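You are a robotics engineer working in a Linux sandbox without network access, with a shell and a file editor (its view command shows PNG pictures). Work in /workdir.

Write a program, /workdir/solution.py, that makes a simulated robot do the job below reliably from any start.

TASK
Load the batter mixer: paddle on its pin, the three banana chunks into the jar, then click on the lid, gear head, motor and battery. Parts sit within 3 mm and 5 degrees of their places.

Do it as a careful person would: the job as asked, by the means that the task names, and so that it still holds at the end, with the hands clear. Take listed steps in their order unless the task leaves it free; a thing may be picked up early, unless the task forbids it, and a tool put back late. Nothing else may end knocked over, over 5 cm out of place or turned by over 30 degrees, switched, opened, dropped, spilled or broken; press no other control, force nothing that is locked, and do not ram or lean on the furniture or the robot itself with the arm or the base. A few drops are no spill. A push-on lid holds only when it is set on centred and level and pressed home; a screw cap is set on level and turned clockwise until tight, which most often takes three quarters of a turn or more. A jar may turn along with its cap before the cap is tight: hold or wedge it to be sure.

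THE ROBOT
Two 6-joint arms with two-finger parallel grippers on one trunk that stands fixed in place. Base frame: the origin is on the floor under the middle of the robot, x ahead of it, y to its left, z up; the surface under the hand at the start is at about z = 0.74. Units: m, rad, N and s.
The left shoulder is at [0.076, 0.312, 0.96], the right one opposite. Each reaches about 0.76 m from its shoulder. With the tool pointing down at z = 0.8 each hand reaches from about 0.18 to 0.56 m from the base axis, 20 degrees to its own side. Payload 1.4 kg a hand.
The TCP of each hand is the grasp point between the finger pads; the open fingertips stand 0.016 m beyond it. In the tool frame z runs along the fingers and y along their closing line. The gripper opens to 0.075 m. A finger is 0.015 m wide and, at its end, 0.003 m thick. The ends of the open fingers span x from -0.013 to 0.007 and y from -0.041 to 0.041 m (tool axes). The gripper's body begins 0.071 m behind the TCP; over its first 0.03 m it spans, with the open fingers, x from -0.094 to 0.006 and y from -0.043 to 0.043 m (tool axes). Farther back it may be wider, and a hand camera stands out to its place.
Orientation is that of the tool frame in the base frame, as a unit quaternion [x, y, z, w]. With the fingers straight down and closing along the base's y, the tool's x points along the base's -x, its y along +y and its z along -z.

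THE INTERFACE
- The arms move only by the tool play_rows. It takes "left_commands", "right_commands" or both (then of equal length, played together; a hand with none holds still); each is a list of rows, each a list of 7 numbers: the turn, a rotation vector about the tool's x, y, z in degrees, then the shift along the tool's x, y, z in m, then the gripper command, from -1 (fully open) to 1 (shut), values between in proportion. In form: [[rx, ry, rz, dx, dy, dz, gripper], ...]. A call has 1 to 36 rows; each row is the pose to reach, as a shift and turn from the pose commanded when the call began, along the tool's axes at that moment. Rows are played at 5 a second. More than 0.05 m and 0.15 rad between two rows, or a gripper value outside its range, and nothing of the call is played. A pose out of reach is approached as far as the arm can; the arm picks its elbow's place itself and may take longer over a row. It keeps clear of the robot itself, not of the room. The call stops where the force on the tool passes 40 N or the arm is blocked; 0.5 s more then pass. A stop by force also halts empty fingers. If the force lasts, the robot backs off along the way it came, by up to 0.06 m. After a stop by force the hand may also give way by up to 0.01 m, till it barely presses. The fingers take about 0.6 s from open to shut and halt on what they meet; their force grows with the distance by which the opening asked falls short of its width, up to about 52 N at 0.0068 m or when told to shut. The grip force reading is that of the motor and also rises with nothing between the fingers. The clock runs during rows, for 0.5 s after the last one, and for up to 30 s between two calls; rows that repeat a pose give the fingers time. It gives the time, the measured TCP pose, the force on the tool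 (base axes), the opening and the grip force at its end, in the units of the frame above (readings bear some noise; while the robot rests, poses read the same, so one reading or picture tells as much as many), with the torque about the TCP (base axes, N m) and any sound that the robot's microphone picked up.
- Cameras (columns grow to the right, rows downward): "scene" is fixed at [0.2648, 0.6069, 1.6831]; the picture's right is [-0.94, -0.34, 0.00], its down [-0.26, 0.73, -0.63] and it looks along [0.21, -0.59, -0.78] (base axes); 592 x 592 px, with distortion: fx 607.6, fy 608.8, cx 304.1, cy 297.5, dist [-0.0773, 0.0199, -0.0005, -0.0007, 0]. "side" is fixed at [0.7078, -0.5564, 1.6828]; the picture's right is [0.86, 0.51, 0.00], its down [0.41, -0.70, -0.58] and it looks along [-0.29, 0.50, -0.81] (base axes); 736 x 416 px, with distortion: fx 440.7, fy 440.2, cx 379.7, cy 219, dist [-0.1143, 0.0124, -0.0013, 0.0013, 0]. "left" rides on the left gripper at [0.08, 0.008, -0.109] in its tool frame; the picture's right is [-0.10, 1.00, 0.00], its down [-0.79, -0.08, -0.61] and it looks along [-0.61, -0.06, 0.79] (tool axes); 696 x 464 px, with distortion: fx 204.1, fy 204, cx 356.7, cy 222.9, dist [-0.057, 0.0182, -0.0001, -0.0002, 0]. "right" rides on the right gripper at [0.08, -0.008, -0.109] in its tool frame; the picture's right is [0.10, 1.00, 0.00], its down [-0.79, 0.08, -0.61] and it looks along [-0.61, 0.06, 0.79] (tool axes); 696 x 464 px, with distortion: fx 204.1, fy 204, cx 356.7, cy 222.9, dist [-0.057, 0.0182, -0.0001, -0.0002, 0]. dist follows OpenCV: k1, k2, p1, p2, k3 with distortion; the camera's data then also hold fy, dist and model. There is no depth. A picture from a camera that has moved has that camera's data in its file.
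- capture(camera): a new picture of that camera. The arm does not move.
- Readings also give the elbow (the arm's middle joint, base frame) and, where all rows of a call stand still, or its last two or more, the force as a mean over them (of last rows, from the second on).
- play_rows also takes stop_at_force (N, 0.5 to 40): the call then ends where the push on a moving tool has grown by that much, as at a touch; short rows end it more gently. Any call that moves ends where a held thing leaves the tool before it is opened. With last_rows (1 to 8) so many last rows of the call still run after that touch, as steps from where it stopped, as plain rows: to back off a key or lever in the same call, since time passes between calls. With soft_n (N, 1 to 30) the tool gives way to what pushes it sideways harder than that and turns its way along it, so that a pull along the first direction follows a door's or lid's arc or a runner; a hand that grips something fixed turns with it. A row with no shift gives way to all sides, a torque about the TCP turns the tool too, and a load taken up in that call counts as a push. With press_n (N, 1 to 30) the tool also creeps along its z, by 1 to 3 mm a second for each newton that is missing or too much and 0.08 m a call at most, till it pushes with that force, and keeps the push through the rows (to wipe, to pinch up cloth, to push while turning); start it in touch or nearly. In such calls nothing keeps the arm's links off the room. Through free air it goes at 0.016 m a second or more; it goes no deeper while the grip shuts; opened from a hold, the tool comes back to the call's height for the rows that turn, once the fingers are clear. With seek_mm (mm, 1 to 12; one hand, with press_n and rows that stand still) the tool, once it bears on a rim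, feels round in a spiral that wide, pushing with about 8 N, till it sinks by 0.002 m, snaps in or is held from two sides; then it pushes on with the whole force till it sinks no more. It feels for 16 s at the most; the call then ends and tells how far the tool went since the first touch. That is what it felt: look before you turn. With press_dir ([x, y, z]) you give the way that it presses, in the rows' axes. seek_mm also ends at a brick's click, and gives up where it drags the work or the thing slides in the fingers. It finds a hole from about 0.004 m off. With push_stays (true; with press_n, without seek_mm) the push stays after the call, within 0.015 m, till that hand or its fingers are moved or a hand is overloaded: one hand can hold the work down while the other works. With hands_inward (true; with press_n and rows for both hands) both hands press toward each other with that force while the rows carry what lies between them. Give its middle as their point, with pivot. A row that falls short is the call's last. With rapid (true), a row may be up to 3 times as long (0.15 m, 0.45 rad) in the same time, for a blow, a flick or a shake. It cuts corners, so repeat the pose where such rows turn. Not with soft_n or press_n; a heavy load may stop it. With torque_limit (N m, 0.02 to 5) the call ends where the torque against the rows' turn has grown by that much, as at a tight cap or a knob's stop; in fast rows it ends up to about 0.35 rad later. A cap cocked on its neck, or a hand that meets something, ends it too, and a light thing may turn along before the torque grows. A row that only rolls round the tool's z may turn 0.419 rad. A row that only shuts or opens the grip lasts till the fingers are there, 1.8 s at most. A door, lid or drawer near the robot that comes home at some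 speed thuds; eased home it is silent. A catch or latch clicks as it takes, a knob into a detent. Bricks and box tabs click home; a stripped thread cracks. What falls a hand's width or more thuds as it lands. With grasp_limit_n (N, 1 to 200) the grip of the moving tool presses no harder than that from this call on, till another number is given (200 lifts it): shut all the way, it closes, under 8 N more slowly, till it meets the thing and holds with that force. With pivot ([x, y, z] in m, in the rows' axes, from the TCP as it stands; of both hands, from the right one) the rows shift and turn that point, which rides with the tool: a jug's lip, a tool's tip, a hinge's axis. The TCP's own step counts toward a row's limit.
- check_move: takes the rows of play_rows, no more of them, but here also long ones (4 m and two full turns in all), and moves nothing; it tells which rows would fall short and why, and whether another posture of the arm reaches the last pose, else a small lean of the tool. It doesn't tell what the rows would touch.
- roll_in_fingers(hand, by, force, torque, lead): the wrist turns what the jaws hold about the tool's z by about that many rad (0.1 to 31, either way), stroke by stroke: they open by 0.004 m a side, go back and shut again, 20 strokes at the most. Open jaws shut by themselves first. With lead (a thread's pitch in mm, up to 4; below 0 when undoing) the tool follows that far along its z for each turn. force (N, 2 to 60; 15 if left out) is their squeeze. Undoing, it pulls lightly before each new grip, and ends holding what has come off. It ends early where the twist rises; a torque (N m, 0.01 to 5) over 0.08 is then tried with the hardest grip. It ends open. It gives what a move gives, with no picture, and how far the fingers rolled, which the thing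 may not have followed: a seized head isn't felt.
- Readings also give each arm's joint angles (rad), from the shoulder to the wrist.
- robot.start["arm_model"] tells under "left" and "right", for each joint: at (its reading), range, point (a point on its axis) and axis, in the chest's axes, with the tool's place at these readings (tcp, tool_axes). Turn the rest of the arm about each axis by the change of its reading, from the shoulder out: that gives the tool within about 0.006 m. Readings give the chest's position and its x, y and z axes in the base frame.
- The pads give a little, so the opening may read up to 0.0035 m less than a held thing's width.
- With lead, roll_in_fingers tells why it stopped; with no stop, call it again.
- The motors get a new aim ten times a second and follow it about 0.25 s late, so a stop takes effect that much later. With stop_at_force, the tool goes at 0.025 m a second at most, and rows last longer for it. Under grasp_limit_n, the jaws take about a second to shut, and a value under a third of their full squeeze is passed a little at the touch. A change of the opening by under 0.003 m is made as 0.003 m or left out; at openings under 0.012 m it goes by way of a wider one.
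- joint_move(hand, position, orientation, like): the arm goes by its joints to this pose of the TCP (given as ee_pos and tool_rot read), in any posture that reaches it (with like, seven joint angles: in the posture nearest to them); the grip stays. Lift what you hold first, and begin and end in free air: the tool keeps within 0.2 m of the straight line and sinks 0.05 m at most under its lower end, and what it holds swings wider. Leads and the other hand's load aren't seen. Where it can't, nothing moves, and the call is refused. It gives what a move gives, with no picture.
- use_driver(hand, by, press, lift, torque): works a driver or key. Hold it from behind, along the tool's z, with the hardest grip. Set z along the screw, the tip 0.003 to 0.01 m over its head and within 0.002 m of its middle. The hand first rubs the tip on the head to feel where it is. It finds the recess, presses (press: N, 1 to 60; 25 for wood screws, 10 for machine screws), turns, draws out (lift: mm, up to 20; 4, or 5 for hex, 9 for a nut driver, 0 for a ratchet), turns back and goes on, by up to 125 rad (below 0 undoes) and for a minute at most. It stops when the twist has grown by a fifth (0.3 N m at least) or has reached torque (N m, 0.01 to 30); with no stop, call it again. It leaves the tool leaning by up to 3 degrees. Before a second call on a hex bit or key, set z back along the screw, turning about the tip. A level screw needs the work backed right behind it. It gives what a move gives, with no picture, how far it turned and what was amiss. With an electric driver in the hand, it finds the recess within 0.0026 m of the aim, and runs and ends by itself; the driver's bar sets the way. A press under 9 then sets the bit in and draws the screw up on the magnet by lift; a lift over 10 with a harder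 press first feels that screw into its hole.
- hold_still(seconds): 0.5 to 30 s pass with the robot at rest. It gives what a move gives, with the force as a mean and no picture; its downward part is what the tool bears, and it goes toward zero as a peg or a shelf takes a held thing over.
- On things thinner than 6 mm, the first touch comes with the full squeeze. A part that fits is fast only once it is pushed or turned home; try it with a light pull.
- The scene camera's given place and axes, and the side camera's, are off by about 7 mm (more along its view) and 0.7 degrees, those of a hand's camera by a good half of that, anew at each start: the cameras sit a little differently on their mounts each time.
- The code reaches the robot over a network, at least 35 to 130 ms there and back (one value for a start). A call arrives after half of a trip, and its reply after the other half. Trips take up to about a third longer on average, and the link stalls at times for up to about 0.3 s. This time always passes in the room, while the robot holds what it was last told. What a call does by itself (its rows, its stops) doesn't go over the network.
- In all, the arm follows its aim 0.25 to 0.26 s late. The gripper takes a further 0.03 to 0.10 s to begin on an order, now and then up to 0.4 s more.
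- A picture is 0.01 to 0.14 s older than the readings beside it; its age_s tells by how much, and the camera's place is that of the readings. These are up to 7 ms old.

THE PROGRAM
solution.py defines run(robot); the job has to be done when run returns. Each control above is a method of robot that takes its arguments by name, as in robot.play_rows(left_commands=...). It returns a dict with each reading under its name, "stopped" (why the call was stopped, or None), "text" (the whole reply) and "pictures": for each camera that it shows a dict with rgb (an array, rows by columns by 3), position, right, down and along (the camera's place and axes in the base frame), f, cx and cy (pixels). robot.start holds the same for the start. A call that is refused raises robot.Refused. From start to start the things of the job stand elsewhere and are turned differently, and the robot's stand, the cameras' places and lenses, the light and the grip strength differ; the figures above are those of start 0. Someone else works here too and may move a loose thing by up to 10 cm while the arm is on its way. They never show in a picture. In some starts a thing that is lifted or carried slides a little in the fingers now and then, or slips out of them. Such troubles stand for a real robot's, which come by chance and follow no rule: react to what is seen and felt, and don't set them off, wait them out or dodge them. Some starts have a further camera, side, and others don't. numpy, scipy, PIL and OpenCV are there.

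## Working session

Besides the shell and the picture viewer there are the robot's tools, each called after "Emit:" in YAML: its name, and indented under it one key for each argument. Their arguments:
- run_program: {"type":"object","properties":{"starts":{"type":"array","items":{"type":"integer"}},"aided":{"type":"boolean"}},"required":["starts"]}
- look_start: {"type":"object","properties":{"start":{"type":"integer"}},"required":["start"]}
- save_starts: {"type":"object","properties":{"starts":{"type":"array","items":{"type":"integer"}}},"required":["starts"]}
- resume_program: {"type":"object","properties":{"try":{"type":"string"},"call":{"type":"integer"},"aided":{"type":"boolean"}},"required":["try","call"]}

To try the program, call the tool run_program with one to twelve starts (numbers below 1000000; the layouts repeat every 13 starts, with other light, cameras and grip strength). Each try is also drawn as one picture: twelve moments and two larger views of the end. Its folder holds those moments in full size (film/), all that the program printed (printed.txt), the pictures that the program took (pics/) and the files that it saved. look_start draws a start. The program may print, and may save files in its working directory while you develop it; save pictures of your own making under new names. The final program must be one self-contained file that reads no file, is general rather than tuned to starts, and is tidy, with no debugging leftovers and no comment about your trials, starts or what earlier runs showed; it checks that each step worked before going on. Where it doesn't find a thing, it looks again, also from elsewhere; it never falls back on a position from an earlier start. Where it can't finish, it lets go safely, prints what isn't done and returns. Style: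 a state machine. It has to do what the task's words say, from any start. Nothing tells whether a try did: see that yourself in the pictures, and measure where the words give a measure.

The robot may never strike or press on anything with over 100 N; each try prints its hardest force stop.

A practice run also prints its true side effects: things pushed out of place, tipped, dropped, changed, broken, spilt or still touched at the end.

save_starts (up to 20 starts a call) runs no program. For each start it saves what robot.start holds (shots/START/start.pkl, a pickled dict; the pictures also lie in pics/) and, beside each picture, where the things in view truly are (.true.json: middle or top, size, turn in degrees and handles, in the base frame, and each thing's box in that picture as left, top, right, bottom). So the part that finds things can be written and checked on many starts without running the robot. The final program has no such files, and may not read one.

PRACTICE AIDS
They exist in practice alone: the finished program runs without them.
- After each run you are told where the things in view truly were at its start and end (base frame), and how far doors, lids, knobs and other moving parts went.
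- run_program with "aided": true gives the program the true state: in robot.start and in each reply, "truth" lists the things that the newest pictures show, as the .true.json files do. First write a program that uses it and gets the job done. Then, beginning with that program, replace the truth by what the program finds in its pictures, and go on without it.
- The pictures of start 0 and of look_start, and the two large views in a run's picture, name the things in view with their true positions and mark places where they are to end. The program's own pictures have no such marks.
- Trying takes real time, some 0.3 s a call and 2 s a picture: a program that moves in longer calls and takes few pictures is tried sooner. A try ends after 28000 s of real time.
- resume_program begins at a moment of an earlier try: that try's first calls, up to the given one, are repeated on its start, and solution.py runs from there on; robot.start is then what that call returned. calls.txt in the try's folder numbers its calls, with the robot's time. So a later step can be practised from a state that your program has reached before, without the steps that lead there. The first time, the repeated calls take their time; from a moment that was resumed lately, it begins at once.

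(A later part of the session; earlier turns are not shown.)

```bash
cd /workdir; cat src/p6_task.py
```

```text
# ---------------------------------------------------------------- the job

STEPS = (PADDLE, CHUNK, CHUNK, CHUNK, LID, GEAR, MOTOR, BATTERY)
SEARCH_ORDER = (JAR, LID, MOTOR, BATTERY, GEAR, SAUCER, PADDLE, CHUNK)
LOOKOUTS = ((30, 0.36, 0.96, 32), (-22, 0.36, 0.96, 30), (5, 0.45, 0.95, 25), (0, 0.27, 1.0, 0), (45, 0.27, 1.0, 5),
            (-40, 0.27, 1.0, 5))
NEAR, FARTHEST = 0.33, 0.72
PRESSES, HELD_PRESS = (6, 11, 16, 20, 24, 28, 33), 14
JAR_INSIDE = np.array([(x, y, 42 * MM) for x, y in square(46 * MM, 3 * MM) if np.hypot(x, y) < 46 * MM])
ALLOWANCES = (0, 0, 1.3, -1.3, 2.5, -2.5)
MOST_SETBACKS, MOST_APPROACHES = 8, 16


class Job:
    """A state machine: each state is a method that returns the next one, or None at the end."""

    def __init__(self, robot):
        self.body = Body(robot)
        self.scene, self.arms = self.body.scene, self.body.arms
        self.arm = self.arms["left"]
        self.steps, self.drops, self.fallen, self.phantoms, self.tried = list(STEPS), [], set(), [], {}
        self.thing = self.pick = self.origin = self.home = self.handle = None
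        self.setbacks = self.approaches = self.misses = self.regrips = self.unproven = 0
        self.jar_shifted = False

    def run(self):
        state = self.survey
        while state:
            try:
                state = state()
            except (Setback, ValueError) as setback:
                print(f"Setback: {setback}")
                self.setbacks += 1
                if state == self.give_up:
                    return
                state = self.recover if self.setbacks <= MOST_SETBACKS else self.give_up

    # ------------------------------------------------------------ getting about

    @property
    def helper(self):
        return self.arms[OTHER[self.arm.side]]

    def travel(self, arm, goal):
        if abs(goal - arm.joints).max() > 2 * DEG:
            path = Room(self.scene, arm.side, arm.width).route(arm.joints, goal)
            if path is None:
                raise Setback(f"no free way for the {arm.side} arm")
            arm.follow(path, 0.5 if arm.weight else 0.8)

    def travel_to(self, arm, T):
        goal = solve_joints(arm.side, T)
        if np.isnan(goal).any():
            raise Setback(f"out of the {arm.side} arm's reach")
        self.travel(arm, goal)

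    def park(self, *arms):
        for arm in arms:
            self.travel(arm, PARKED[arm.side])

    def back_off(self):
        self.arm.go(stand_off(self.arm.pose()), pace=0.4)

    def get_clear(self):
        """Draw the hand out of where it is: straight up with a load, else backward and up."""
        arm, T = self.arm, self.arm.pose()
        room = Room(self.scene, arm.side, arm.width)
        way = UP * 60 * MM if self.holds() else (stand_off(T) - T)[:3, 3]
        paths = [straight(arm.side, T, shifted(T, share * way)) for share in (0, 0.4, 0.7, 1, 1.4, 1.8)]
        paths = [path for path in paths if path is not None]
        if paths:
            arm.follow(max(paths, key=lambda path: min(room.slack(path[-1]), 12 * MM)), 0.2)

    # ------------------------------------------------------------ finding things

    @property
    def jar(self):
        return self.scene.one(JAR)

    def loose(self, *kinds):
        return [thing for thing in self.scene.things() if thing.parent is None and thing.kind in kinds]

    def missing(self):
        wanted = self.steps + [JAR]
        return [kind for kind in SEARCH_ORDER if len(self.scene.things(kind)) < wanted.count(kind)]

    def both_pictures(self):
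        return [self.body.picture(arm.side) for arm in (self.arm, self.helper)]

    def look(self, side, but=None):
        """Take a picture, place the camera by the things at rest in it, and follow up those that have been moved."""
        picture = self.body.picture(side)
        eye = picture.frame.pose()[:3, 3]
        for thing in self.loose(*SEARCH_ORDER):
            distance = np.linalg.norm(thing.middle() - eye)
            if thing is not but and distance < SIGHT and self.scene.refit(picture, thing) == 0 and distance < NEAR:
                self.scene.find_again([picture], thing)
        return picture

    def may_lie(self, kind):
        """A test of the places where a kind of thing is to be looked for."""
        board, saucer = self.scene.board, self.scene.one(SAUCER)

        def allowed(grid):
            if kind is CHUNK and saucer and kind not in self.fallen:
                free = within(saucer.middle(), 70 * MM)(grid)
            elif board is None:
                free = grid[..., 0] < FARTHEST
            else:
                free = (grid - board[:2, 3]) @ board[:2, 0] < BOARD_SIZE[0] + 25 * MM
            for phantom in self.phantoms:
                free = free & ~(within(phantom.middle(), 25 * MM)(grid) & (phantom.kind is kind))
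            return free

        return allowed

    def dismiss(self, thing):
        """Give a sighting up; after a faint one, the thing is looked for elsewhere first."""
        self.scene.remove(thing)
        if thing.best_fit < PLAIN_SIGHT:
            self.phantoms.append(thing)

    def gather(self, pictures, kinds):
        """Look in pictures for what is missing of some kinds."""
        for kind in kinds:
            while kind in self.missing() or (kind is SAUCER and CHUNK in self.missing() and not self.scene.one(SAUCER)):
                thing = self.scene.find(pictures, kind, self.may_lie(kind), kind in self.fallen)
                if thing is None:
                    break
                for picture in pictures:
                    self.scene.refit(picture, thing)

    def search(self, kinds):
        """Look from one place after another till nothing of some kinds is missing."""
        for view in (None, *LOOKOUTS):
            for side, arm in self.arms.items():
                if not set(kinds) & set(self.missing()):
                    return
                goal = PARKED[side] if view is None else lookout(side, *view)
                self.park(self.arms[OTHER[side]])
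                if Room(self.scene, side, OPENING).slack(goal) > 10 * MM:
                    self.travel(arm, goal)
                    self.gather([self.look(side)], SEARCH_ORDER)

    # ------------------------------------------------------------ checks

    def holds(self):
        return bool(self.thing) and self.thing.parent is self.arm.tool and self.arm.grips()

    def check_hold(self, picture, doubt=1.0):
        """Measure how the thing lies in the fingers, where it may have slid or swung. Returns whether it shows."""
        scene, thing, T = self.scene, self.thing, self.arm.pose()
        if not self.holds():
            raise Setback(f"the {thing.kind.name} has left the fingers")
        saved, start, fits = scene.save(), thing.local, []
        for swing, spread in ((0, doubt), (0, 4), (15, 3), (-15, 3), (30, 3), (-30, 3), (50, 4), (-50, 4)):
            thing.local = pose(ry(swing * DEG)) @ start
            shift, tilt = spread * np.array([1.5, 0.3, 1.5]) * MM, spread * np.array([1, 2, 1]) * DEG
            scene.loosen(thing, shift, tilt, T[:3, 3], T[:3, :3])
            favour = 0.55 if swing else 0.85 if fits else 1
            fits.append(((scene.refit(picture, thing, TRACKED) or 0) * favour, scene.save()))
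            scene.restore(saved)
            if max(quality for quality, _ in fits) > (0.5 if len(fits) > 1 else 0.7):
                break
        quality, best = max(fits, key=lambda each: each[0])
        if quality:
            scene.restore(best)
        return quality > 0

    def check_jar(self, pictures):
        """Make sure of the jar's place. Returns how far it is from where it was thought to be."""
        if self.jar is None:
            raise Setback("no jar in sight")
        before = self.jar.pose()
        self.scene.loosen(self.jar, [1.5 * MM, 1.5 * MM, 0], 0)
        best = max([self.scene.refit(picture, self.jar, TRACKED) or 0 for picture in pictures])
        if best < JAR.enough and not self.scene.find_again(pictures, self.jar) and not best:
            raise Setback("the jar is not where it was")
        return np.linalg.norm((self.jar.pose() - before)[:3, 3])

    def measure(self, doubt=0.3):
        """Both cameras measure the held thing against the jar. Returns how far the jar has moved."""
        pictures = self.both_pictures()
        seen = self.check_hold(pictures[0], doubt)
        moved, T = self.check_jar(pictures), self.arm.pose()
        self.scene.loosen(self.thing, [1.2 * MM, 0, 1.2 * MM], [0, 1.5 * DEG, 0], T[:3, 3], T[:3, :3])
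        if not (self.scene.refit(pictures[1], self.thing, TRACKED) or seen):
            raise Setback(f"the {self.thing.kind.name} does not show between the fingers")
        return moved

    def jar_contents(self, picture):
        """The brightness with which the inside of the jar shows, point by point."""
        pixels = picture.project(apply(inverse(picture.frame.pose()) @ self.jar.pose(), JAR_INSIDE))
        yellow = picture.sample(picture.smooth, pixels[None])[0, :, :2].mean(axis=1)
        return np.log(yellow + 6) * picture.contains(pixels)

    def seat(self):
        return self.jar.pose() @ pose(p=UP * self.thing.kind.seat)

    def offset(self):
        """How far the thing's foot is beside and above its seat, and its tilt."""
        T = inverse(self.seat()) @ self.thing.pose()
        return np.hypot(*T[:2, 3]), T[2, 3], angle_between(T[:3, 2], UP)

    def check_seat(self, height, doubt):
        """Look for the released part at about some height over its seat. Returns whether it shows."""
        thing, pictures = self.thing, self.both_pictures()
        self.check_jar(pictures)
        thing.local = pose(turn_between(thing.local[:3, 2], UP) @ thing.local[:3, :3], apply(self.seat(), UP * height))
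        self.scene.loosen(thing, [2 * MM, 2 * MM, doubt], [2 * DEG, 2 * DEG, 6 * DEG])
        return any([self.scene.refit(picture, thing, TRACKED) for picture in pictures])

    # ------------------------------------------------------------ handling

    def tool_for(self, foot):
        """The tool pose that stands the held thing along the jar's axis, with its foot at a point."""
        T = self.thing.pose()
        return pose(turn_between(T[:3, 2], self.jar.pose()[:3, 2]) @ T[:3, :3], foot) @ inverse(self.thing.local)

    def hover(self, gap):
        """The tool pose with the held thing a gap short of entering, from which it comes to its seat level."""
        side, seat = self.arm.side, self.seat()[:3, 3]
        q = sunk(side, self.arm.line(self.tool_for(seat))[-1], seat, UP * self.thing.kind.travel)
        q[1] += gap / jacobian(side, q, seat)[2, 1]
        return forward(side, q)

    def reach_for(self, thing):
        """Bring the open fingers round a thing, looking to see that they are."""
        scene, arm = self.scene, self.arm
        for _ in range(3):
            arm.go(thing.pose() @ self.pick.grasp, tolerance=1 * MM)
            scene.loosen(thing, [1.5 * MM, 1.5 * MM, 0], 0.3 * DEG, thing.middle())
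            if not scene.refit(self.body.picture(arm.side), thing, GLIMPSED):
                raise Setback(f"the {thing.kind.name} is not between the fingers")
            if np.linalg.norm((thing.pose() @ self.pick.grasp - arm.pose())[:3, 3]) < 2.5 * MM:
                break

    def close_on(self, thing):
        """Shut the fingers on a thing, which lines its axis up between them."""
        arm, width = self.arm, 2 * thing.kind.grip_radius
        if thing.kind is CHUNK:
            arm.pinch(width - 0.6 * MM)
        else:
            arm.set_opening(0)
        if not (arm.grips() and -7 * MM < arm.width - width < 9 * MM):
            arm.set_opening(self.pick.opening)
            raise Setback(f"the fingers missed the {thing.kind.name}")
        self.scene.attach(thing, arm.tool)
        axis = thing.local[:3, 2]
        crossing = thing.local[:3, 3] - axis * (thing.local[:3, 3] @ axis)
        if arm.width < width + 1 * MM:
            between_pads = pose(turn_between(axis, axis * [1, 0, 1]), crossing * [1, 0, 1])
            thing.local = between_pads @ shifted(thing.local, -crossing)

    def let_go(self, opening):
        self.arm.weight = 0
        self.scene.attach(self.thing, None)
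        self.arm.set_opening(opening)

    def set_down(self):
        """Set the held thing down on a free place, or else where it was taken from."""
        arm, thing = self.arm, self.thing
        goal = Planner(self.scene, thing).stage_pose(arm.side) if self.jar else None
        place = self.origin if goal is None else goal @ thing.local
        self.travel_to(arm, lifted(place @ inverse(thing.local), lift_height(thing.kind)))
        self.check_hold(self.look(arm.side))
        self.lower_to(place)

    def lower_to(self, place):
        """Bring the held thing gently down on a place close by, and leave it there."""
        arm, thing, T = self.arm, self.thing, self.thing.pose()
        goal = pose(turn_between(T[:3, 2], place[:3, 2]) @ T[:3, :3], place[:3, 3]) @ inverse(thing.local)
        skin = apply(place, thing.kind.shape.skin)
        foot = np.append(skin[:, :2].mean(axis=0), skin[:, 2].min())
        arm.go(lifted(goal, 8 * MM), foot + UP * 8 * MM, 1.5 * MM)
        down = sunk(arm.side, arm.joints, thing.middle(), -UP * 11 * MM)
        arm.glide(down, 6)
        arm.weight = 0
        arm.push(down, thing.middle(), [0.5, 0.5])
        self.let_go(OPENING)
        self.back_off()

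    def move_mixer(self, place):
        """Carry the mixer by its topmost part to a place close by, and look where it has come to stand."""
        self.thing = self.jar
        self.reach_for(self.jar)
        self.jar_shifted = True
        self.close_on(self.jar)
        self.arm.weight = JAR.weight
        self.arm.go(lifted(self.arm.pose(), 10 * MM))
        self.lower_to(place)
        self.check_jar([self.body.picture(self.arm.side)])

    def next_step(self):
        self.steps.pop(0)
        self.thing, self.tried = None, {}
        self.setbacks = self.approaches = self.regrips = self.body.clicks = 0
        return self.choose

    # ------------------------------------------------------------ states

    def survey(self):
        for side, arm in self.arms.items():
            arm.hold_here()
            arm.follow([PARKED[side]])
        pictures = [self.body.picture(side) for side in SIDES]
        for side, picture in zip(SIDES, pictures):
            self.scene.align_camera(picture, side)
        self.gather(pictures, [JAR, SAUCER])
        self.scene.find_board(pictures)
        self.gather(pictures, SEARCH_ORDER)
        self.search(SEARCH_ORDER)
        return self.choose

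    def choose(self):
        if not self.steps:
            return self.finish
        kind = self.steps[0]
        if not (self.jar and self.loose(kind)):
            self.search([JAR, kind])
        if not (self.jar and self.loose(kind)):
            if self.jar and kind is CHUNK and self.unproven:
                print("A chunk that went down over the jar lies nowhere outside it.")
                self.unproven -= 1
                return self.next_step()
            self.fallen.add(kind)
            self.phantoms = []
            raise Setback(f"no {kind.name if self.jar else 'jar'} in sight")
        self.thing = min(self.loose(kind), key=lambda thing: thing.middle()[0])
        return self.approach

    def approach(self):
        scene, thing, kind = self.scene, self.thing, self.thing.kind
        self.approaches += 1
        failed = [T for setbacks, T in self.tried.items() if setbacks < self.setbacks]
        self.pick = Planner(scene, thing).pick(unlike=failed)
        if self.handle and not self.jar_shifted and (self.pick is None or self.pick.cost > CRAMPED):
            return self.make_room
        if self.pick is None or self.approaches > MOST_APPROACHES:
            self.dismiss(thing)
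            raise Setback(f"no way to take up the {kind.name}")
        arm = self.arm = self.arms[self.pick.side]
        goal = self.tried[self.setbacks] = thing.pose() @ self.pick.grasp
        middle, axis = thing.middle(), thing.pose()[:3, 2]
        self.park(self.helper)
        arm.set_opening(self.pick.opening)
        self.travel_to(arm, stand_off(goal))
        picture = self.look(arm.side, thing)
        self.thing = scene.find_again([picture], thing, kind in self.fallen)
        if self.thing is None and self.setbacks > 2 and scene.refit(picture, thing, TRACKED):
            self.thing = thing
        if self.thing is None:
            self.dismiss(thing)
            raise Setback(f"the {kind.name} is not where it was")
        if (np.linalg.norm(self.thing.middle() - middle) > 12 * MM
                or angle_between(self.thing.pose()[:3, 2], axis) > 12 * DEG
                or np.linalg.norm((arm.pose() - stand_off(goal))[:3, 3]) > 18 * MM):
            return self.approach
        pick = Planner(scene, self.thing).pick(arm.side, goal)
        if pick is None or pick.cost > self.pick.cost + 1:
            return self.approach
        self.pick = pick
        return self.grasp

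    def make_room(self):
        """Shift the mixer a little where it bars the way to the next part, and back again if it went too far."""
        shift = jar_shift(self.scene, self.thing, CRAMPED)
        if shift is None:
            self.handle = None
            return self.approach
        self.pick, self.arm = self.handle, self.arms[self.handle.side]
        self.park(self.helper)
        self.arm.set_opening(OPENING)
        self.travel_to(self.arm, stand_off(self.jar.pose() @ self.pick.grasp))
        self.check_jar([self.look(self.arm.side)])
        start = self.jar.pose()
        for _ in range(2):
            self.move_mixer(shifted(start, shift))
            if np.linalg.norm((self.jar.pose() - start)[:2, 3]) < JAR_SHIFT + 7 * MM:
                break
        return self.choose

    def grasp(self):
        scene, arm, thing, kind = self.scene, self.arm, self.thing, self.thing.kind
        self.reach_for(thing)
        self.origin = thing.pose()
        if kind is PADDLE and self.origin[2, 2] > 0.9 and not scene.one(PEG):
            scene.add(Thing(PEG, self.origin))
        self.close_on(thing)
        arm.weight = kind.weight
        arm.go(lifted(arm.pose(), lift_height(kind)))
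        self.check_hold(self.body.picture(arm.side))
        return self.carry

    def carry(self):
        if self.thing.kind is CHUNK:
            return self.drop
        goal = None if self.pick.staged else Planner(self.scene, self.thing).seat_pose(self.arm.side)
        if goal is None:
            return self.stage
        self.travel_to(self.arm, lifted(goal, clear_height(self.thing.kind)))
        return self.align

    def stage(self):
        self.set_down()
        self.fallen.add(self.thing.kind)
        return self.approach

    def drop(self):
        scene, arm, chunk = self.scene, self.arm, self.thing
        goal = drop_pose(scene, arm.side, chunk, self.drops)
        if goal is None:
            return self.stage
        place = inverse(self.jar.pose()) @ goal @ chunk.local
        self.travel_to(arm, lifted(goal, 65 * MM))
        pictures = self.both_pictures()
        self.check_hold(pictures[0])
        if self.check_jar(pictures) > 10 * MM:
            return self.drop
        before, goal = self.jar_contents(pictures[1]), self.jar.pose() @ place @ inverse(chunk.local)
        arm.go(lifted(goal, 35 * MM), tolerance=1.5 * MM)
        arm.go(goal, tolerance=1.5 * MM)
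        if not self.holds():
            raise Setback("the chunk has left the fingers")
        self.drops.append(apply(inverse(self.jar.pose()), chunk.middle()))
        self.let_go(2 * CHUNK.grip_radius + 8 * MM)
        scene.remove(chunk)
        arm.go(lifted(goal, 65 * MM))
        change = self.jar_contents(self.body.picture(self.helper.side)) - before
        if np.mean(abs(change - np.median(change)) > 0.1) > 0.05:
            return self.next_step()
        self.fallen.add(CHUNK)
        self.unproven += 1
        return self.choose

    def align(self):
        scene, arm, kind = self.scene, self.arm, self.thing.kind
        pictures = self.both_pictures()
        self.check_hold(pictures[0])
        if self.check_jar(pictures) > 15 * MM or self.offset()[2] > 12 * DEG:
            self.park(self.helper)
            return self.carry
        entry = apply(self.seat(), UP * kind.travel)
        postures = [arm.line(self.tool_for(foot))[-1] for foot in (entry, self.seat()[:3, 3])] + [arm.joints]
        view = vantage(scene, self.helper.side, entry, postures, entry - pictures[0].frame.pose()[:3, 3],
                       26 if kind is PADDLE else 14)
        if view is not None:
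            self.helper.set_opening(OPENING)
            self.travel(self.helper, view)
        foot = apply(self.seat(), UP * (clear_height(kind) - 5 * MM))
        arm.go(self.tool_for(foot), foot, 1.5 * MM)
        self.misses = 0
        return self.aim

    def aim(self):
        """Hold the thing just over its seat; after a miss, a little nearer or farther than it looks right."""
        arm = self.arm
        allowance = rz(bearing(arm.side, self.jar.middle()))[:, 0] * ALLOWANCES[self.misses] * MM
        for attempt in range(8):
            goal = shifted(self.hover(HOVER + (3 * MM if attempt == 0 else 0)), allowance)
            wanted, T = goal @ self.thing.local, self.thing.pose()
            way_down, miss = jacobian(arm.side, arm.joints, T[:3, 3])[:3, 1], (T - wanted)[:3, 3]
            miss -= way_down * miss[2] / way_down[2]
            if attempt > 1 and np.linalg.norm(miss) < 0.8 * MM and angle_between(T[:3, 2], wanted[:3, 2]) < 1.5 * DEG:
                break
            arm.go(goal, wanted[:3, 3], 0.5 * MM if attempt else 1 * MM)
            if self.measure() > 15 * MM:
                raise Setback("the jar has been moved")
        return self.insert

    def insert(self):
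        arm, kind = self.arm, self.thing.kind
        self.body.clicks, height, halts = 0, self.offset()[1], 0
        for _ in range(9):
            if height < kind.travel - 3 * MM or halts == 3:
                break
            arm.nudge(np.eye(6)[1] * 0.55 * DEG)
            before, height = height, self.offset()[1]
            halts = halts + 1 if before - height < 0.5 * MM and height < kind.travel + 2 * MM else 0
        if height > kind.travel - 2 * MM and kind is not BATTERY:
            self.misses += 1
            if self.misses == len(ALLOWANCES):
                raise Setback(f"the {kind.name} does not find its way in")
            arm.glide(arm.joints - np.eye(6)[1] * 0.8 * DEG, 3)
            return self.aim
        self.home = sunk(arm.side, arm.joints, self.thing.pose()[:3, 3], -UP * height)
        arm.glide(self.home, 2 + int(abs(height) / (2.5 * MM)))
        arm.push(self.home, self.seat()[:3, 3], [1, 1])
        self.measure()
        aside, height, _ = self.offset()
        if aside > (2.3 * MM if height > kind.travel - 3 * MM else 4 * MM):
            raise Setback(f"the {kind.name} did not go in")
        return self.press

    def press(self):
        arm, kind, point = self.arm, self.thing.kind, self.seat()[:3, 3]
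        for force in (3,) if kind is PADDLE else PRESSES:
            arm.push(self.home, point, [force - 2, force, force, force, min(force, HELD_PRESS), min(force, HELD_PRESS)])
            if self.body.clicks:
                break
        arm.weight = 0
        arm.push(self.home, point, min(force, HELD_PRESS) * np.array([0.7, 0.4, 0.2, 0.1, 0.04, 0.04]))
        if self.body.clicks:
            return self.release
        self.measure(1)
        if kind is PADDLE and self.offset()[1] < kind.travel / 2:
            return self.release
        if kind is not PADDLE and self.regrips < 2 and self.offset()[1] < kind.travel:
            return self.regrip
        arm.weight, self.regrips = kind.weight, 0
        raise Setback(f"the {kind.name} did not go home")

    def regrip(self):
        """Let a part that has not clicked, or has slipped, settle on its seat, and take hold of it anew."""
        thing, kind, grasp = self.thing, self.thing.kind, inverse(self.thing.local)
        self.regrips += 1
        self.let_go(kind.opening)
        if not self.check_seat(0 if kind is PADDLE else kind.travel / 2, 4 * MM):
            self.scene.remove(thing)
            self.fallen.add(kind)
            raise Setback(f"the {kind.name} does not lie on its seat")
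        T = thing.pose()
        self.arm.go(pose(turn_between(T[:3, 2], UP) @ T[:3, :3], T[:3, 3]) @ grasp, tolerance=0.7 * MM)
        self.close_on(thing)
        self.measure(1)
        self.misses = 0
        return self.insert

    def release(self):
        if self.body.clicks:
            self.handle = self.pick._replace(grasp=inverse(self.jar.pose()) @ self.tool_for(self.seat()[:3, 3]))
        self.let_go(self.thing.kind.opening)
        self.back_off()
        return self.inspect

    def inspect(self):
        """A part is home if it has clicked, or if it has no catch and shows in its place."""
        thing, seen = self.thing, self.check_seat(0, 2 * MM)
        if not (self.body.clicks or (seen and np.hypot(*self.offset()[:2]) < 6 * MM)):
            raise Setback(f"the {thing.kind.name} does not sit in its place")
        self.scene.join(thing)
        self.next_step()
        self.park(self.helper, self.arm)
        return self.choose

    def recover(self):
        """Get clear of whatever went wrong, and look everything over again."""
        scene, arm, thing = self.scene, self.arm, self.thing
        if scene.board is None:
            return self.survey
        if self.setbacks > 1:
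            self.fallen.update(self.steps[:1])
        known = thing in scene.things()
        aside = self.offset()[0] if known and self.jar and thing is not self.jar else np.inf
        clicked = self.body.clicks and aside < 6 * MM
        if known and thing.parent is arm.tool:
            if clicked or thing is self.jar:
                self.let_go(OPENING)
            elif not self.holds():
                if aside < 12 * MM and thing.kind is not CHUNK:
                    return self.regrip
                self.unproven += thing.kind is CHUNK and aside < JAR.shape.radius + 30 * MM
                self.fallen.add(thing.kind)
                scene.remove(thing)
                arm.weight = 0
        self.get_clear()
        self.park(self.helper, arm)
        if clicked:
            return self.inspect
        pictures = self.both_pictures()
        for each in self.loose(*SEARCH_ORDER):
            fits = [scene.refit(picture, each) for picture in pictures
                    if np.linalg.norm(each.middle() - picture.frame.pose()[:3, 3]) < SIGHT]
            if 0 in fits and not any(fits) and not scene.find_again(pictures, each):
                scene.remove(each)
        self.gather(pictures, SEARCH_ORDER)
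        self.search(SEARCH_ORDER)
        if not self.holds():
            return self.choose
        self.check_hold(self.body.picture(arm.side))
        return self.stage if self.setbacks % 3 == 0 or not self.jar else self.carry

    def finish(self):
        self.park(self.helper, self.arm)
        self.check_jar(self.both_pictures())
        print("The mixer is loaded and put together.")

    def give_up(self):
        print("Not done: " + (", ".join(kind.name for kind in self.steps) or "the last look at the mixer"))
        self.get_clear()
        if self.holds():
            self.set_down()
        self.park(self.helper, self.arm)


def run(robot):
    Job(robot).run()
```

```bash
cd /workdir; grep -l "grasp_limit" runs/*/solution.py | head -30; echo; grep -h "grasp_limit" runs/*/solution.py | sort | uniq -c; ls runs | head -100 | tr '\n' ' '; cat dev/c2.py
```

```text
runs/011_start0/solution.py
runs/011_start14/solution.py
runs/011_start28/solution.py
runs/011_start42/solution.py
runs/012_start0/solution.py
runs/013_start1/solution.py
runs/014_start1/solution.py
runs/015_start1/solution.py
runs/016_start1/solution.py
runs/018_start1/solution.py

      8         arm.set_opening(0, grasp_limit_n=GENTLE_GRIP if kind is CHUNK else FIRM_GRIP)
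      1         to(60,grasp_limit_n=lim)
      1     to(35,grasp_limit_n=3)
003_start0 004_start0 005_start1 006_start1 007_start1 008_start1 009_start1 010_start111 010_start125 010_start13 010_start139 010_start153 010_start168 010_start27 010_start41 010_start55 010_start69 010_start83 010_start97 011_start0 011_start14 011_start28 011_start42 012_start0 013_start1 014_start1 015_start1 016_start1 017_start1 018_start1 019_start1 020_start1 021_start1 022_start1 023_start1 024_start1 025_start1 026_start1 027_start1 028_start1 029_start2 029_start3 029_start4 030_start2 030_start3 030_start4 030_start5 030_start6 030_start7 031_start0 032_start6 033_start0 033_start10 033_start11 033_start12 033_start4 033_start5 033_start8 033_start9 034_start15 034_start16 034_start19 034_start20 034_start21 034_start22 034_start23 034_start24 034_start25 034_start26 034_start32 034_start40 035_start32 036_start32 037_start201 037_start202 037_start203 037_start204 037_start205 037_start206 037_start207 037_start208 037_start209 037_start21 037_start24 037_start25 038_start260 038_start261 038_start262 038_start263 038_start264 038_start265 038_start266 038_start267 038_start269 038_start270 038_start271 038_start279 039_start270 040_start270 041_start260 from rp import *
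for f in sorted(glob.glob('/workdir/runs/'+sys.argv[1]+'_*/calls.pkl')):
    C=pickle.load(open(f,'rb'));seq=[];out=[]
    for c in C:
        k=c['k'];h=k.get('hand') or [s for s in SIDES if s+'_commands' in k][0];r=c['r']
        if h+'_commands' not in k: continue
        g=k[h+'_commands'][-1][6];ask=(1-g)/2*75
        if 20<ask<33.5 and c['state'] in('grasp',) and len(k[h+'_commands'])==1:
            seq.append('%.1f>%.1f:%.1f'%(ask,r[h+'_grip_width']*1000,r[h+'_grip_force']) if ask<28.5 else '(%.1f>%.1f)'%(ask,r[h+'_grip_width']*1000))
        elif seq: out.append(' '.join(seq)+' =%.1f'%r[h+'_grip_force']);seq=[]
    print(f.split('/')[3],' | '.join(out))
```

```bash
cd /workdir; grep -n "GENTLE_GRIP" runs/018_start1/solution.py runs/011_start0/solution.py; for r in 011_start0 011_start14 012_start0 013_start1 016_start1 018_start1; do echo == $r; head -c 1500 runs/$r/printed.txt; done; grep -n "grasp_limit" -B12 -A25 runs/01[34]_start1/solution.py | grep -v "arm.set_opening(0, gr" | tail -80
```

```text
runs/011_start0/solution.py:1406:GENTLE_GRIP, FIRM_GRIP = 3, 200
runs/011_start0/solution.py:1631:        arm.set_opening(0, grasp_limit_n=GENTLE_GRIP if kind is CHUNK else FIRM_GRIP)
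== 011_start0
left to do 8 calls 6 real 21
== 011_start14
left to do 8 calls 6 real 21
== 012_start0
Setback: the paddle does not show between the fingers
Not done: paddle, banana chunk, banana chunk, banana chunk, lid, gear head, motor, battery
left to do 8 calls 55 real 107
== 013_start1
Setback: the left arm stopped: stopped in row 3 (left hand): the arm was blocked; the commanded pose is now the measured one
Not done: paddle, banana chunk, banana chunk, banana chunk, lid, gear head, motor, battery
left to do 8 calls 122 real 180
== 016_start1
35 {'grasp_limit_n': 3} 150.6 0.036 0.0 0.036 0.1
30 {} 152.8 0.029 0.1 0.029 0.1
34 {} 154.9 0.0341 0.0 0.0341 0.0
29 {} 156.8 0.03 0.1 0.03 0.0
34 {} 159.2 0.0341 0.1 0.0341 0.1
28.5 {} 161.4 0.0271 1.3 0.0271 1.4
34 {} 163.5 0.0343 0.1 0.0343 0.1
28 {} 165.6 0.0274 0.8 0.0274 0.8
34 {} 167.5 0.0343 0.1 0.0343 0.0
27.5 {} 169.6 0.0276 0.6 0.0276 1.3
34 {} 171.7 0.0336 0.1 0.0336 0.1
27 {} 173.8 0.0269 2.1 0.0269 2.6
34 {} 176.0 0.0338 0.0 0.0338 0.2
== 018_start1
limit 200
3 [(0.0, -0.1), (0.0, -0.1), (0.0, -0.1)]; 3.3 [(-0.3, -0.1), (-0.3, -0.1), (-0.3, -0.1)]; 3.6 [(0.4, -0.1), (0.4, -0.1), (0.4, -0.1)]; 4 [(0.0, -0.1), (0.0, -0.1), (0.0, -0.1)]; 4.5 [(0.4, -0.1), (0.4, -0.1), (0.4, -0.1)]; 5 [(-0.1, -0.1), (-0.1, -0.1), (-0.1, -0.1)]; 5.5 [(-0.6, -0.1), (-0.6, -0.1), (-0.6, -0.1)]; 6 [(0.1, -0.1), (0.1, -0.1), (0.1, -0.1)]; 6.5 [(0.6, -0.1), (0.6, -0.1), (0.6, -0.1)]; 7 [(0.1, -0.1), (0.1, -0.1), (0.1, -0.1)]; 8 [(0.0, -0.1), (0.0, -0.1), (0.0, -0.1)]; 9 [(0.0, -0.1), (0.0, -0.1), (0.0, -0.1)]; 10 [(0.0, -0.1), (0.0, -0.1), (0.0, -0.1)]; 12 [(-0.1, -0.1), (-0.1, -0.1), (-0.1, -0.1)]; 15 [(0.0, -0.1), (0.0, -0.1), (0.0, -0.1)]; 20 [(0.0, -0.1), (0.0, -0.1), (0.0, -0.1)]; limit 3
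3 [(-1.0, 1.1)]; 3.3 [(-0.3, -1.1)]; 3.6 [(-0.6, -1.1)]; 4 [(-2.0, -1.1)]; 4.5 [(0.4, -2.0)]; 5 [(-0.1, -2.0)]; 5.5 [(-0.6, -2.0)]; 6 [(-1.1, -2.0)]; 6.5 [(-1.6, -2.0)]; 7 [(-2.1, -0.8)]; 8 [(-1.9, -0.1)]; 9 [(0.0, -0.1)]; 10 [(-2.0, 0.6)]; 12 [(-1.3, 0.6)]; 15 [(-1.2, 0.6)]; 20 [(-0.2, 0.6)]; runs/013_start1/solution.py-1622-        self.pick = pick
runs/013_start1/solution.py-1623-        return self.grasp
runs/013_start1/solution.py-1624-
runs/013_start1/solution.py-1625-    def grasp(self):
runs/013_start1/solution.py-1626-        scene, arm, thing, kind = self.scene, self.arm, self.thing, self.thing.kind
runs/013_start1/solution.py-1627-        for _ in range(3):
runs/013_start1/solution.py-1628-            arm.go(thing.pose() @ self.pick.grasp, tolerance=1 * MM)
runs/013_start1/solution.py-1629-            scene.loosen(thing, [1.5 * MM, 1.5 * MM, 0], 1 * DEG, thing.middle())
runs/013_start1/solution.py-1630-            if not scene.refit(self.body.picture(arm.side), thing, 0.9 * kind.enough):
runs/013_start1/solution.py-1631-                raise Setback(f"the {kind.name} is not between the fingers")
runs/013_start1/solution.py-1632-            if np.linalg.norm((thing.pose() @ self.pick.grasp - arm.pose())[:3, 3]) < 2.5 * MM:
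runs/013_start1/solution.py-1633-                break
runs/013_start1/solution.py-1635-        if kind is PADDLE and not scene.one(PEG):
runs/013_start1/solution.py-1636-            scene.add(Thing(PEG, thing.pose()))
runs/013_start1/solution.py-1637-        scene.attach(thing, arm.tool)
runs/013_start1/solution.py-1638-        if not self.holds():
runs/013_start1/solution.py-1639-            raise Setback(f"the fingers missed the {kind.name}")
runs/013_start1/solution.py-1640-        axis = thing.local[:3, 2]
runs/013_start1/solution.py-1641-        crossing = thing.local[:3, 3] - axis * (thing.local[:3, 3] @ axis)
runs/013_start1/solution.py-1642-        if arm.width < 2 * kind.grip_radius + 1 * MM:
runs/013_start1/solution.py-1643-            thing.local = (pose(turn_between(axis, axis * [1, 0, 1]), crossing * [1, 0, 1]) @ shifted(thing.local, -crossing))
runs/013_start1/solution.py-1644-        arm.weight = kind.weight
runs/013_start1/solution.py-1645-        arm.go(lifted(arm.pose(), lift_height(kind)))
runs/013_start1/solution.py-1646-        self.check_hold(self.body.picture(arm.side))
runs/013_start1/solution.py-1647-        return self.carry
runs/013_start1/solution.py-1648-
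runs/013_start1/solution.py-1649-    def carry(self):
runs/013_start1/solution.py-1650-        if self.thing.kind is CHUNK:
runs/013_start1/solution.py-1651-            return self.drop
runs/013_start1/solution.py-1652-        planner = Planner(self.scene, self.thing)
runs/013_start1/solution.py-1653-        goal = None if self.pick.staged else planner.seat_pose(self.arm.side)
runs/013_start1/solution.py-1654-        if goal is not None:
runs/013_start1/solution.py-1655-            self.travel_to(self.arm, lifted(goal, clear_height(self.thing.kind)))
runs/013_start1/solution.py-1656-            return self.align
runs/013_start1/solution.py-1657-        self.goal = planner.stage_pose(self.arm.side)
runs/013_start1/solution.py-1658-        if self.goal is None:
runs/013_start1/solution.py-1659-            raise Setback(f"nowhere to set the {self.thing.kind.name} down")
--
runs/014_start1/solution.py-1622-        self.pick = pick
runs/014_start1/solution.py-1623-        return self.grasp
runs/014_start1/solution.py-1624-
runs/014_start1/solution.py-1625-    def grasp(self):
runs/014_start1/solution.py-1626-        scene, arm, thing, kind = self.scene, self.arm, self.thing, self.thing.kind
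runs/014_start1/solution.py-1627-        for _ in range(3):
runs/014_start1/solution.py-1628-            arm.go(thing.pose() @ self.pick.grasp, tolerance=1 * MM)
runs/014_start1/solution.py-1629-            scene.loosen(thing, [1.5 * MM, 1.5 * MM, 0], 1 * DEG, thing.middle())
runs/014_start1/solution.py-1630-            if not scene.refit(self.body.picture(arm.side), thing, 0.9 * kind.enough):
runs/014_start1/solution.py-1631-                raise Setback(f"the {kind.name} is not between the fingers")
runs/014_start1/solution.py-1632-            if np.linalg.norm((thing.pose() @ self.pick.grasp - arm.pose())[:3, 3]) < 2.5 * MM:
runs/014_start1/solution.py-1633-                break
runs/014_start1/solution.py-1635-        if kind is PADDLE and not scene.one(PEG):
runs/014_start1/solution.py-1636-            scene.add(Thing(PEG, thing.pose()))
runs/014_start1/solution.py-1637-        scene.attach(thing, arm.tool)
runs/014_start1/solution.py-1638-        if not self.holds():
runs/014_start1/solution.py-1639-            raise Setback(f"the fingers missed the {kind.name}")
runs/014_start1/solution.py-1640-        axis = thing.local[:3, 2]
runs/014_start1/solution.py-1641-        crossing = thing.local[:3, 3] - axis * (thing.local[:3, 3] @ axis)
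runs/014_start1/solution.py-1642-        if arm.width < 2 * kind.grip_radius + 1 * MM:
runs/014_start1/solution.py-1643-            thing.local = (pose(turn_between(axis, axis * [1, 0, 1]), crossing * [1, 0, 1]) @ shifted(thing.local, -crossing))
runs/014_start1/solution.py-1644-        arm.weight = kind.weight
runs/014_start1/solution.py-1645-        arm.go(lifted(arm.pose(), lift_height(kind)))
runs/014_start1/solution.py-1646-        self.check_hold(self.body.picture(arm.side))
runs/014_start1/solution.py-1647-        return self.carry
runs/014_start1/solution.py-1648-
runs/014_start1/solution.py-1649-    def carry(self):
runs/014_start1/solution.py-1650-        if self.thing.kind is CHUNK:
runs/014_start1/solution.py-1651-            return self.drop
runs/014_start1/solution.py-1652-        planner = Planner(self.scene, self.thing)
runs/014_start1/solution.py-1653-        goal = None if self.pick.staged else planner.seat_pose(self.arm.side)
runs/014_start1/solution.py-1654-        if goal is not None:
runs/014_start1/solution.py-1655-            self.travel_to(self.arm, lifted(goal, clear_height(self.thing.kind)))
runs/014_start1/solution.py-1656-            return self.align
runs/014_start1/solution.py-1657-        self.goal = planner.stage_pose(self.arm.side)
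runs/014_start1/solution.py-1658-        if self.goal is None:
runs/014_start1/solution.py-1659-            raise Setback(f"nowhere to set the {self.thing.kind.name} down")
```

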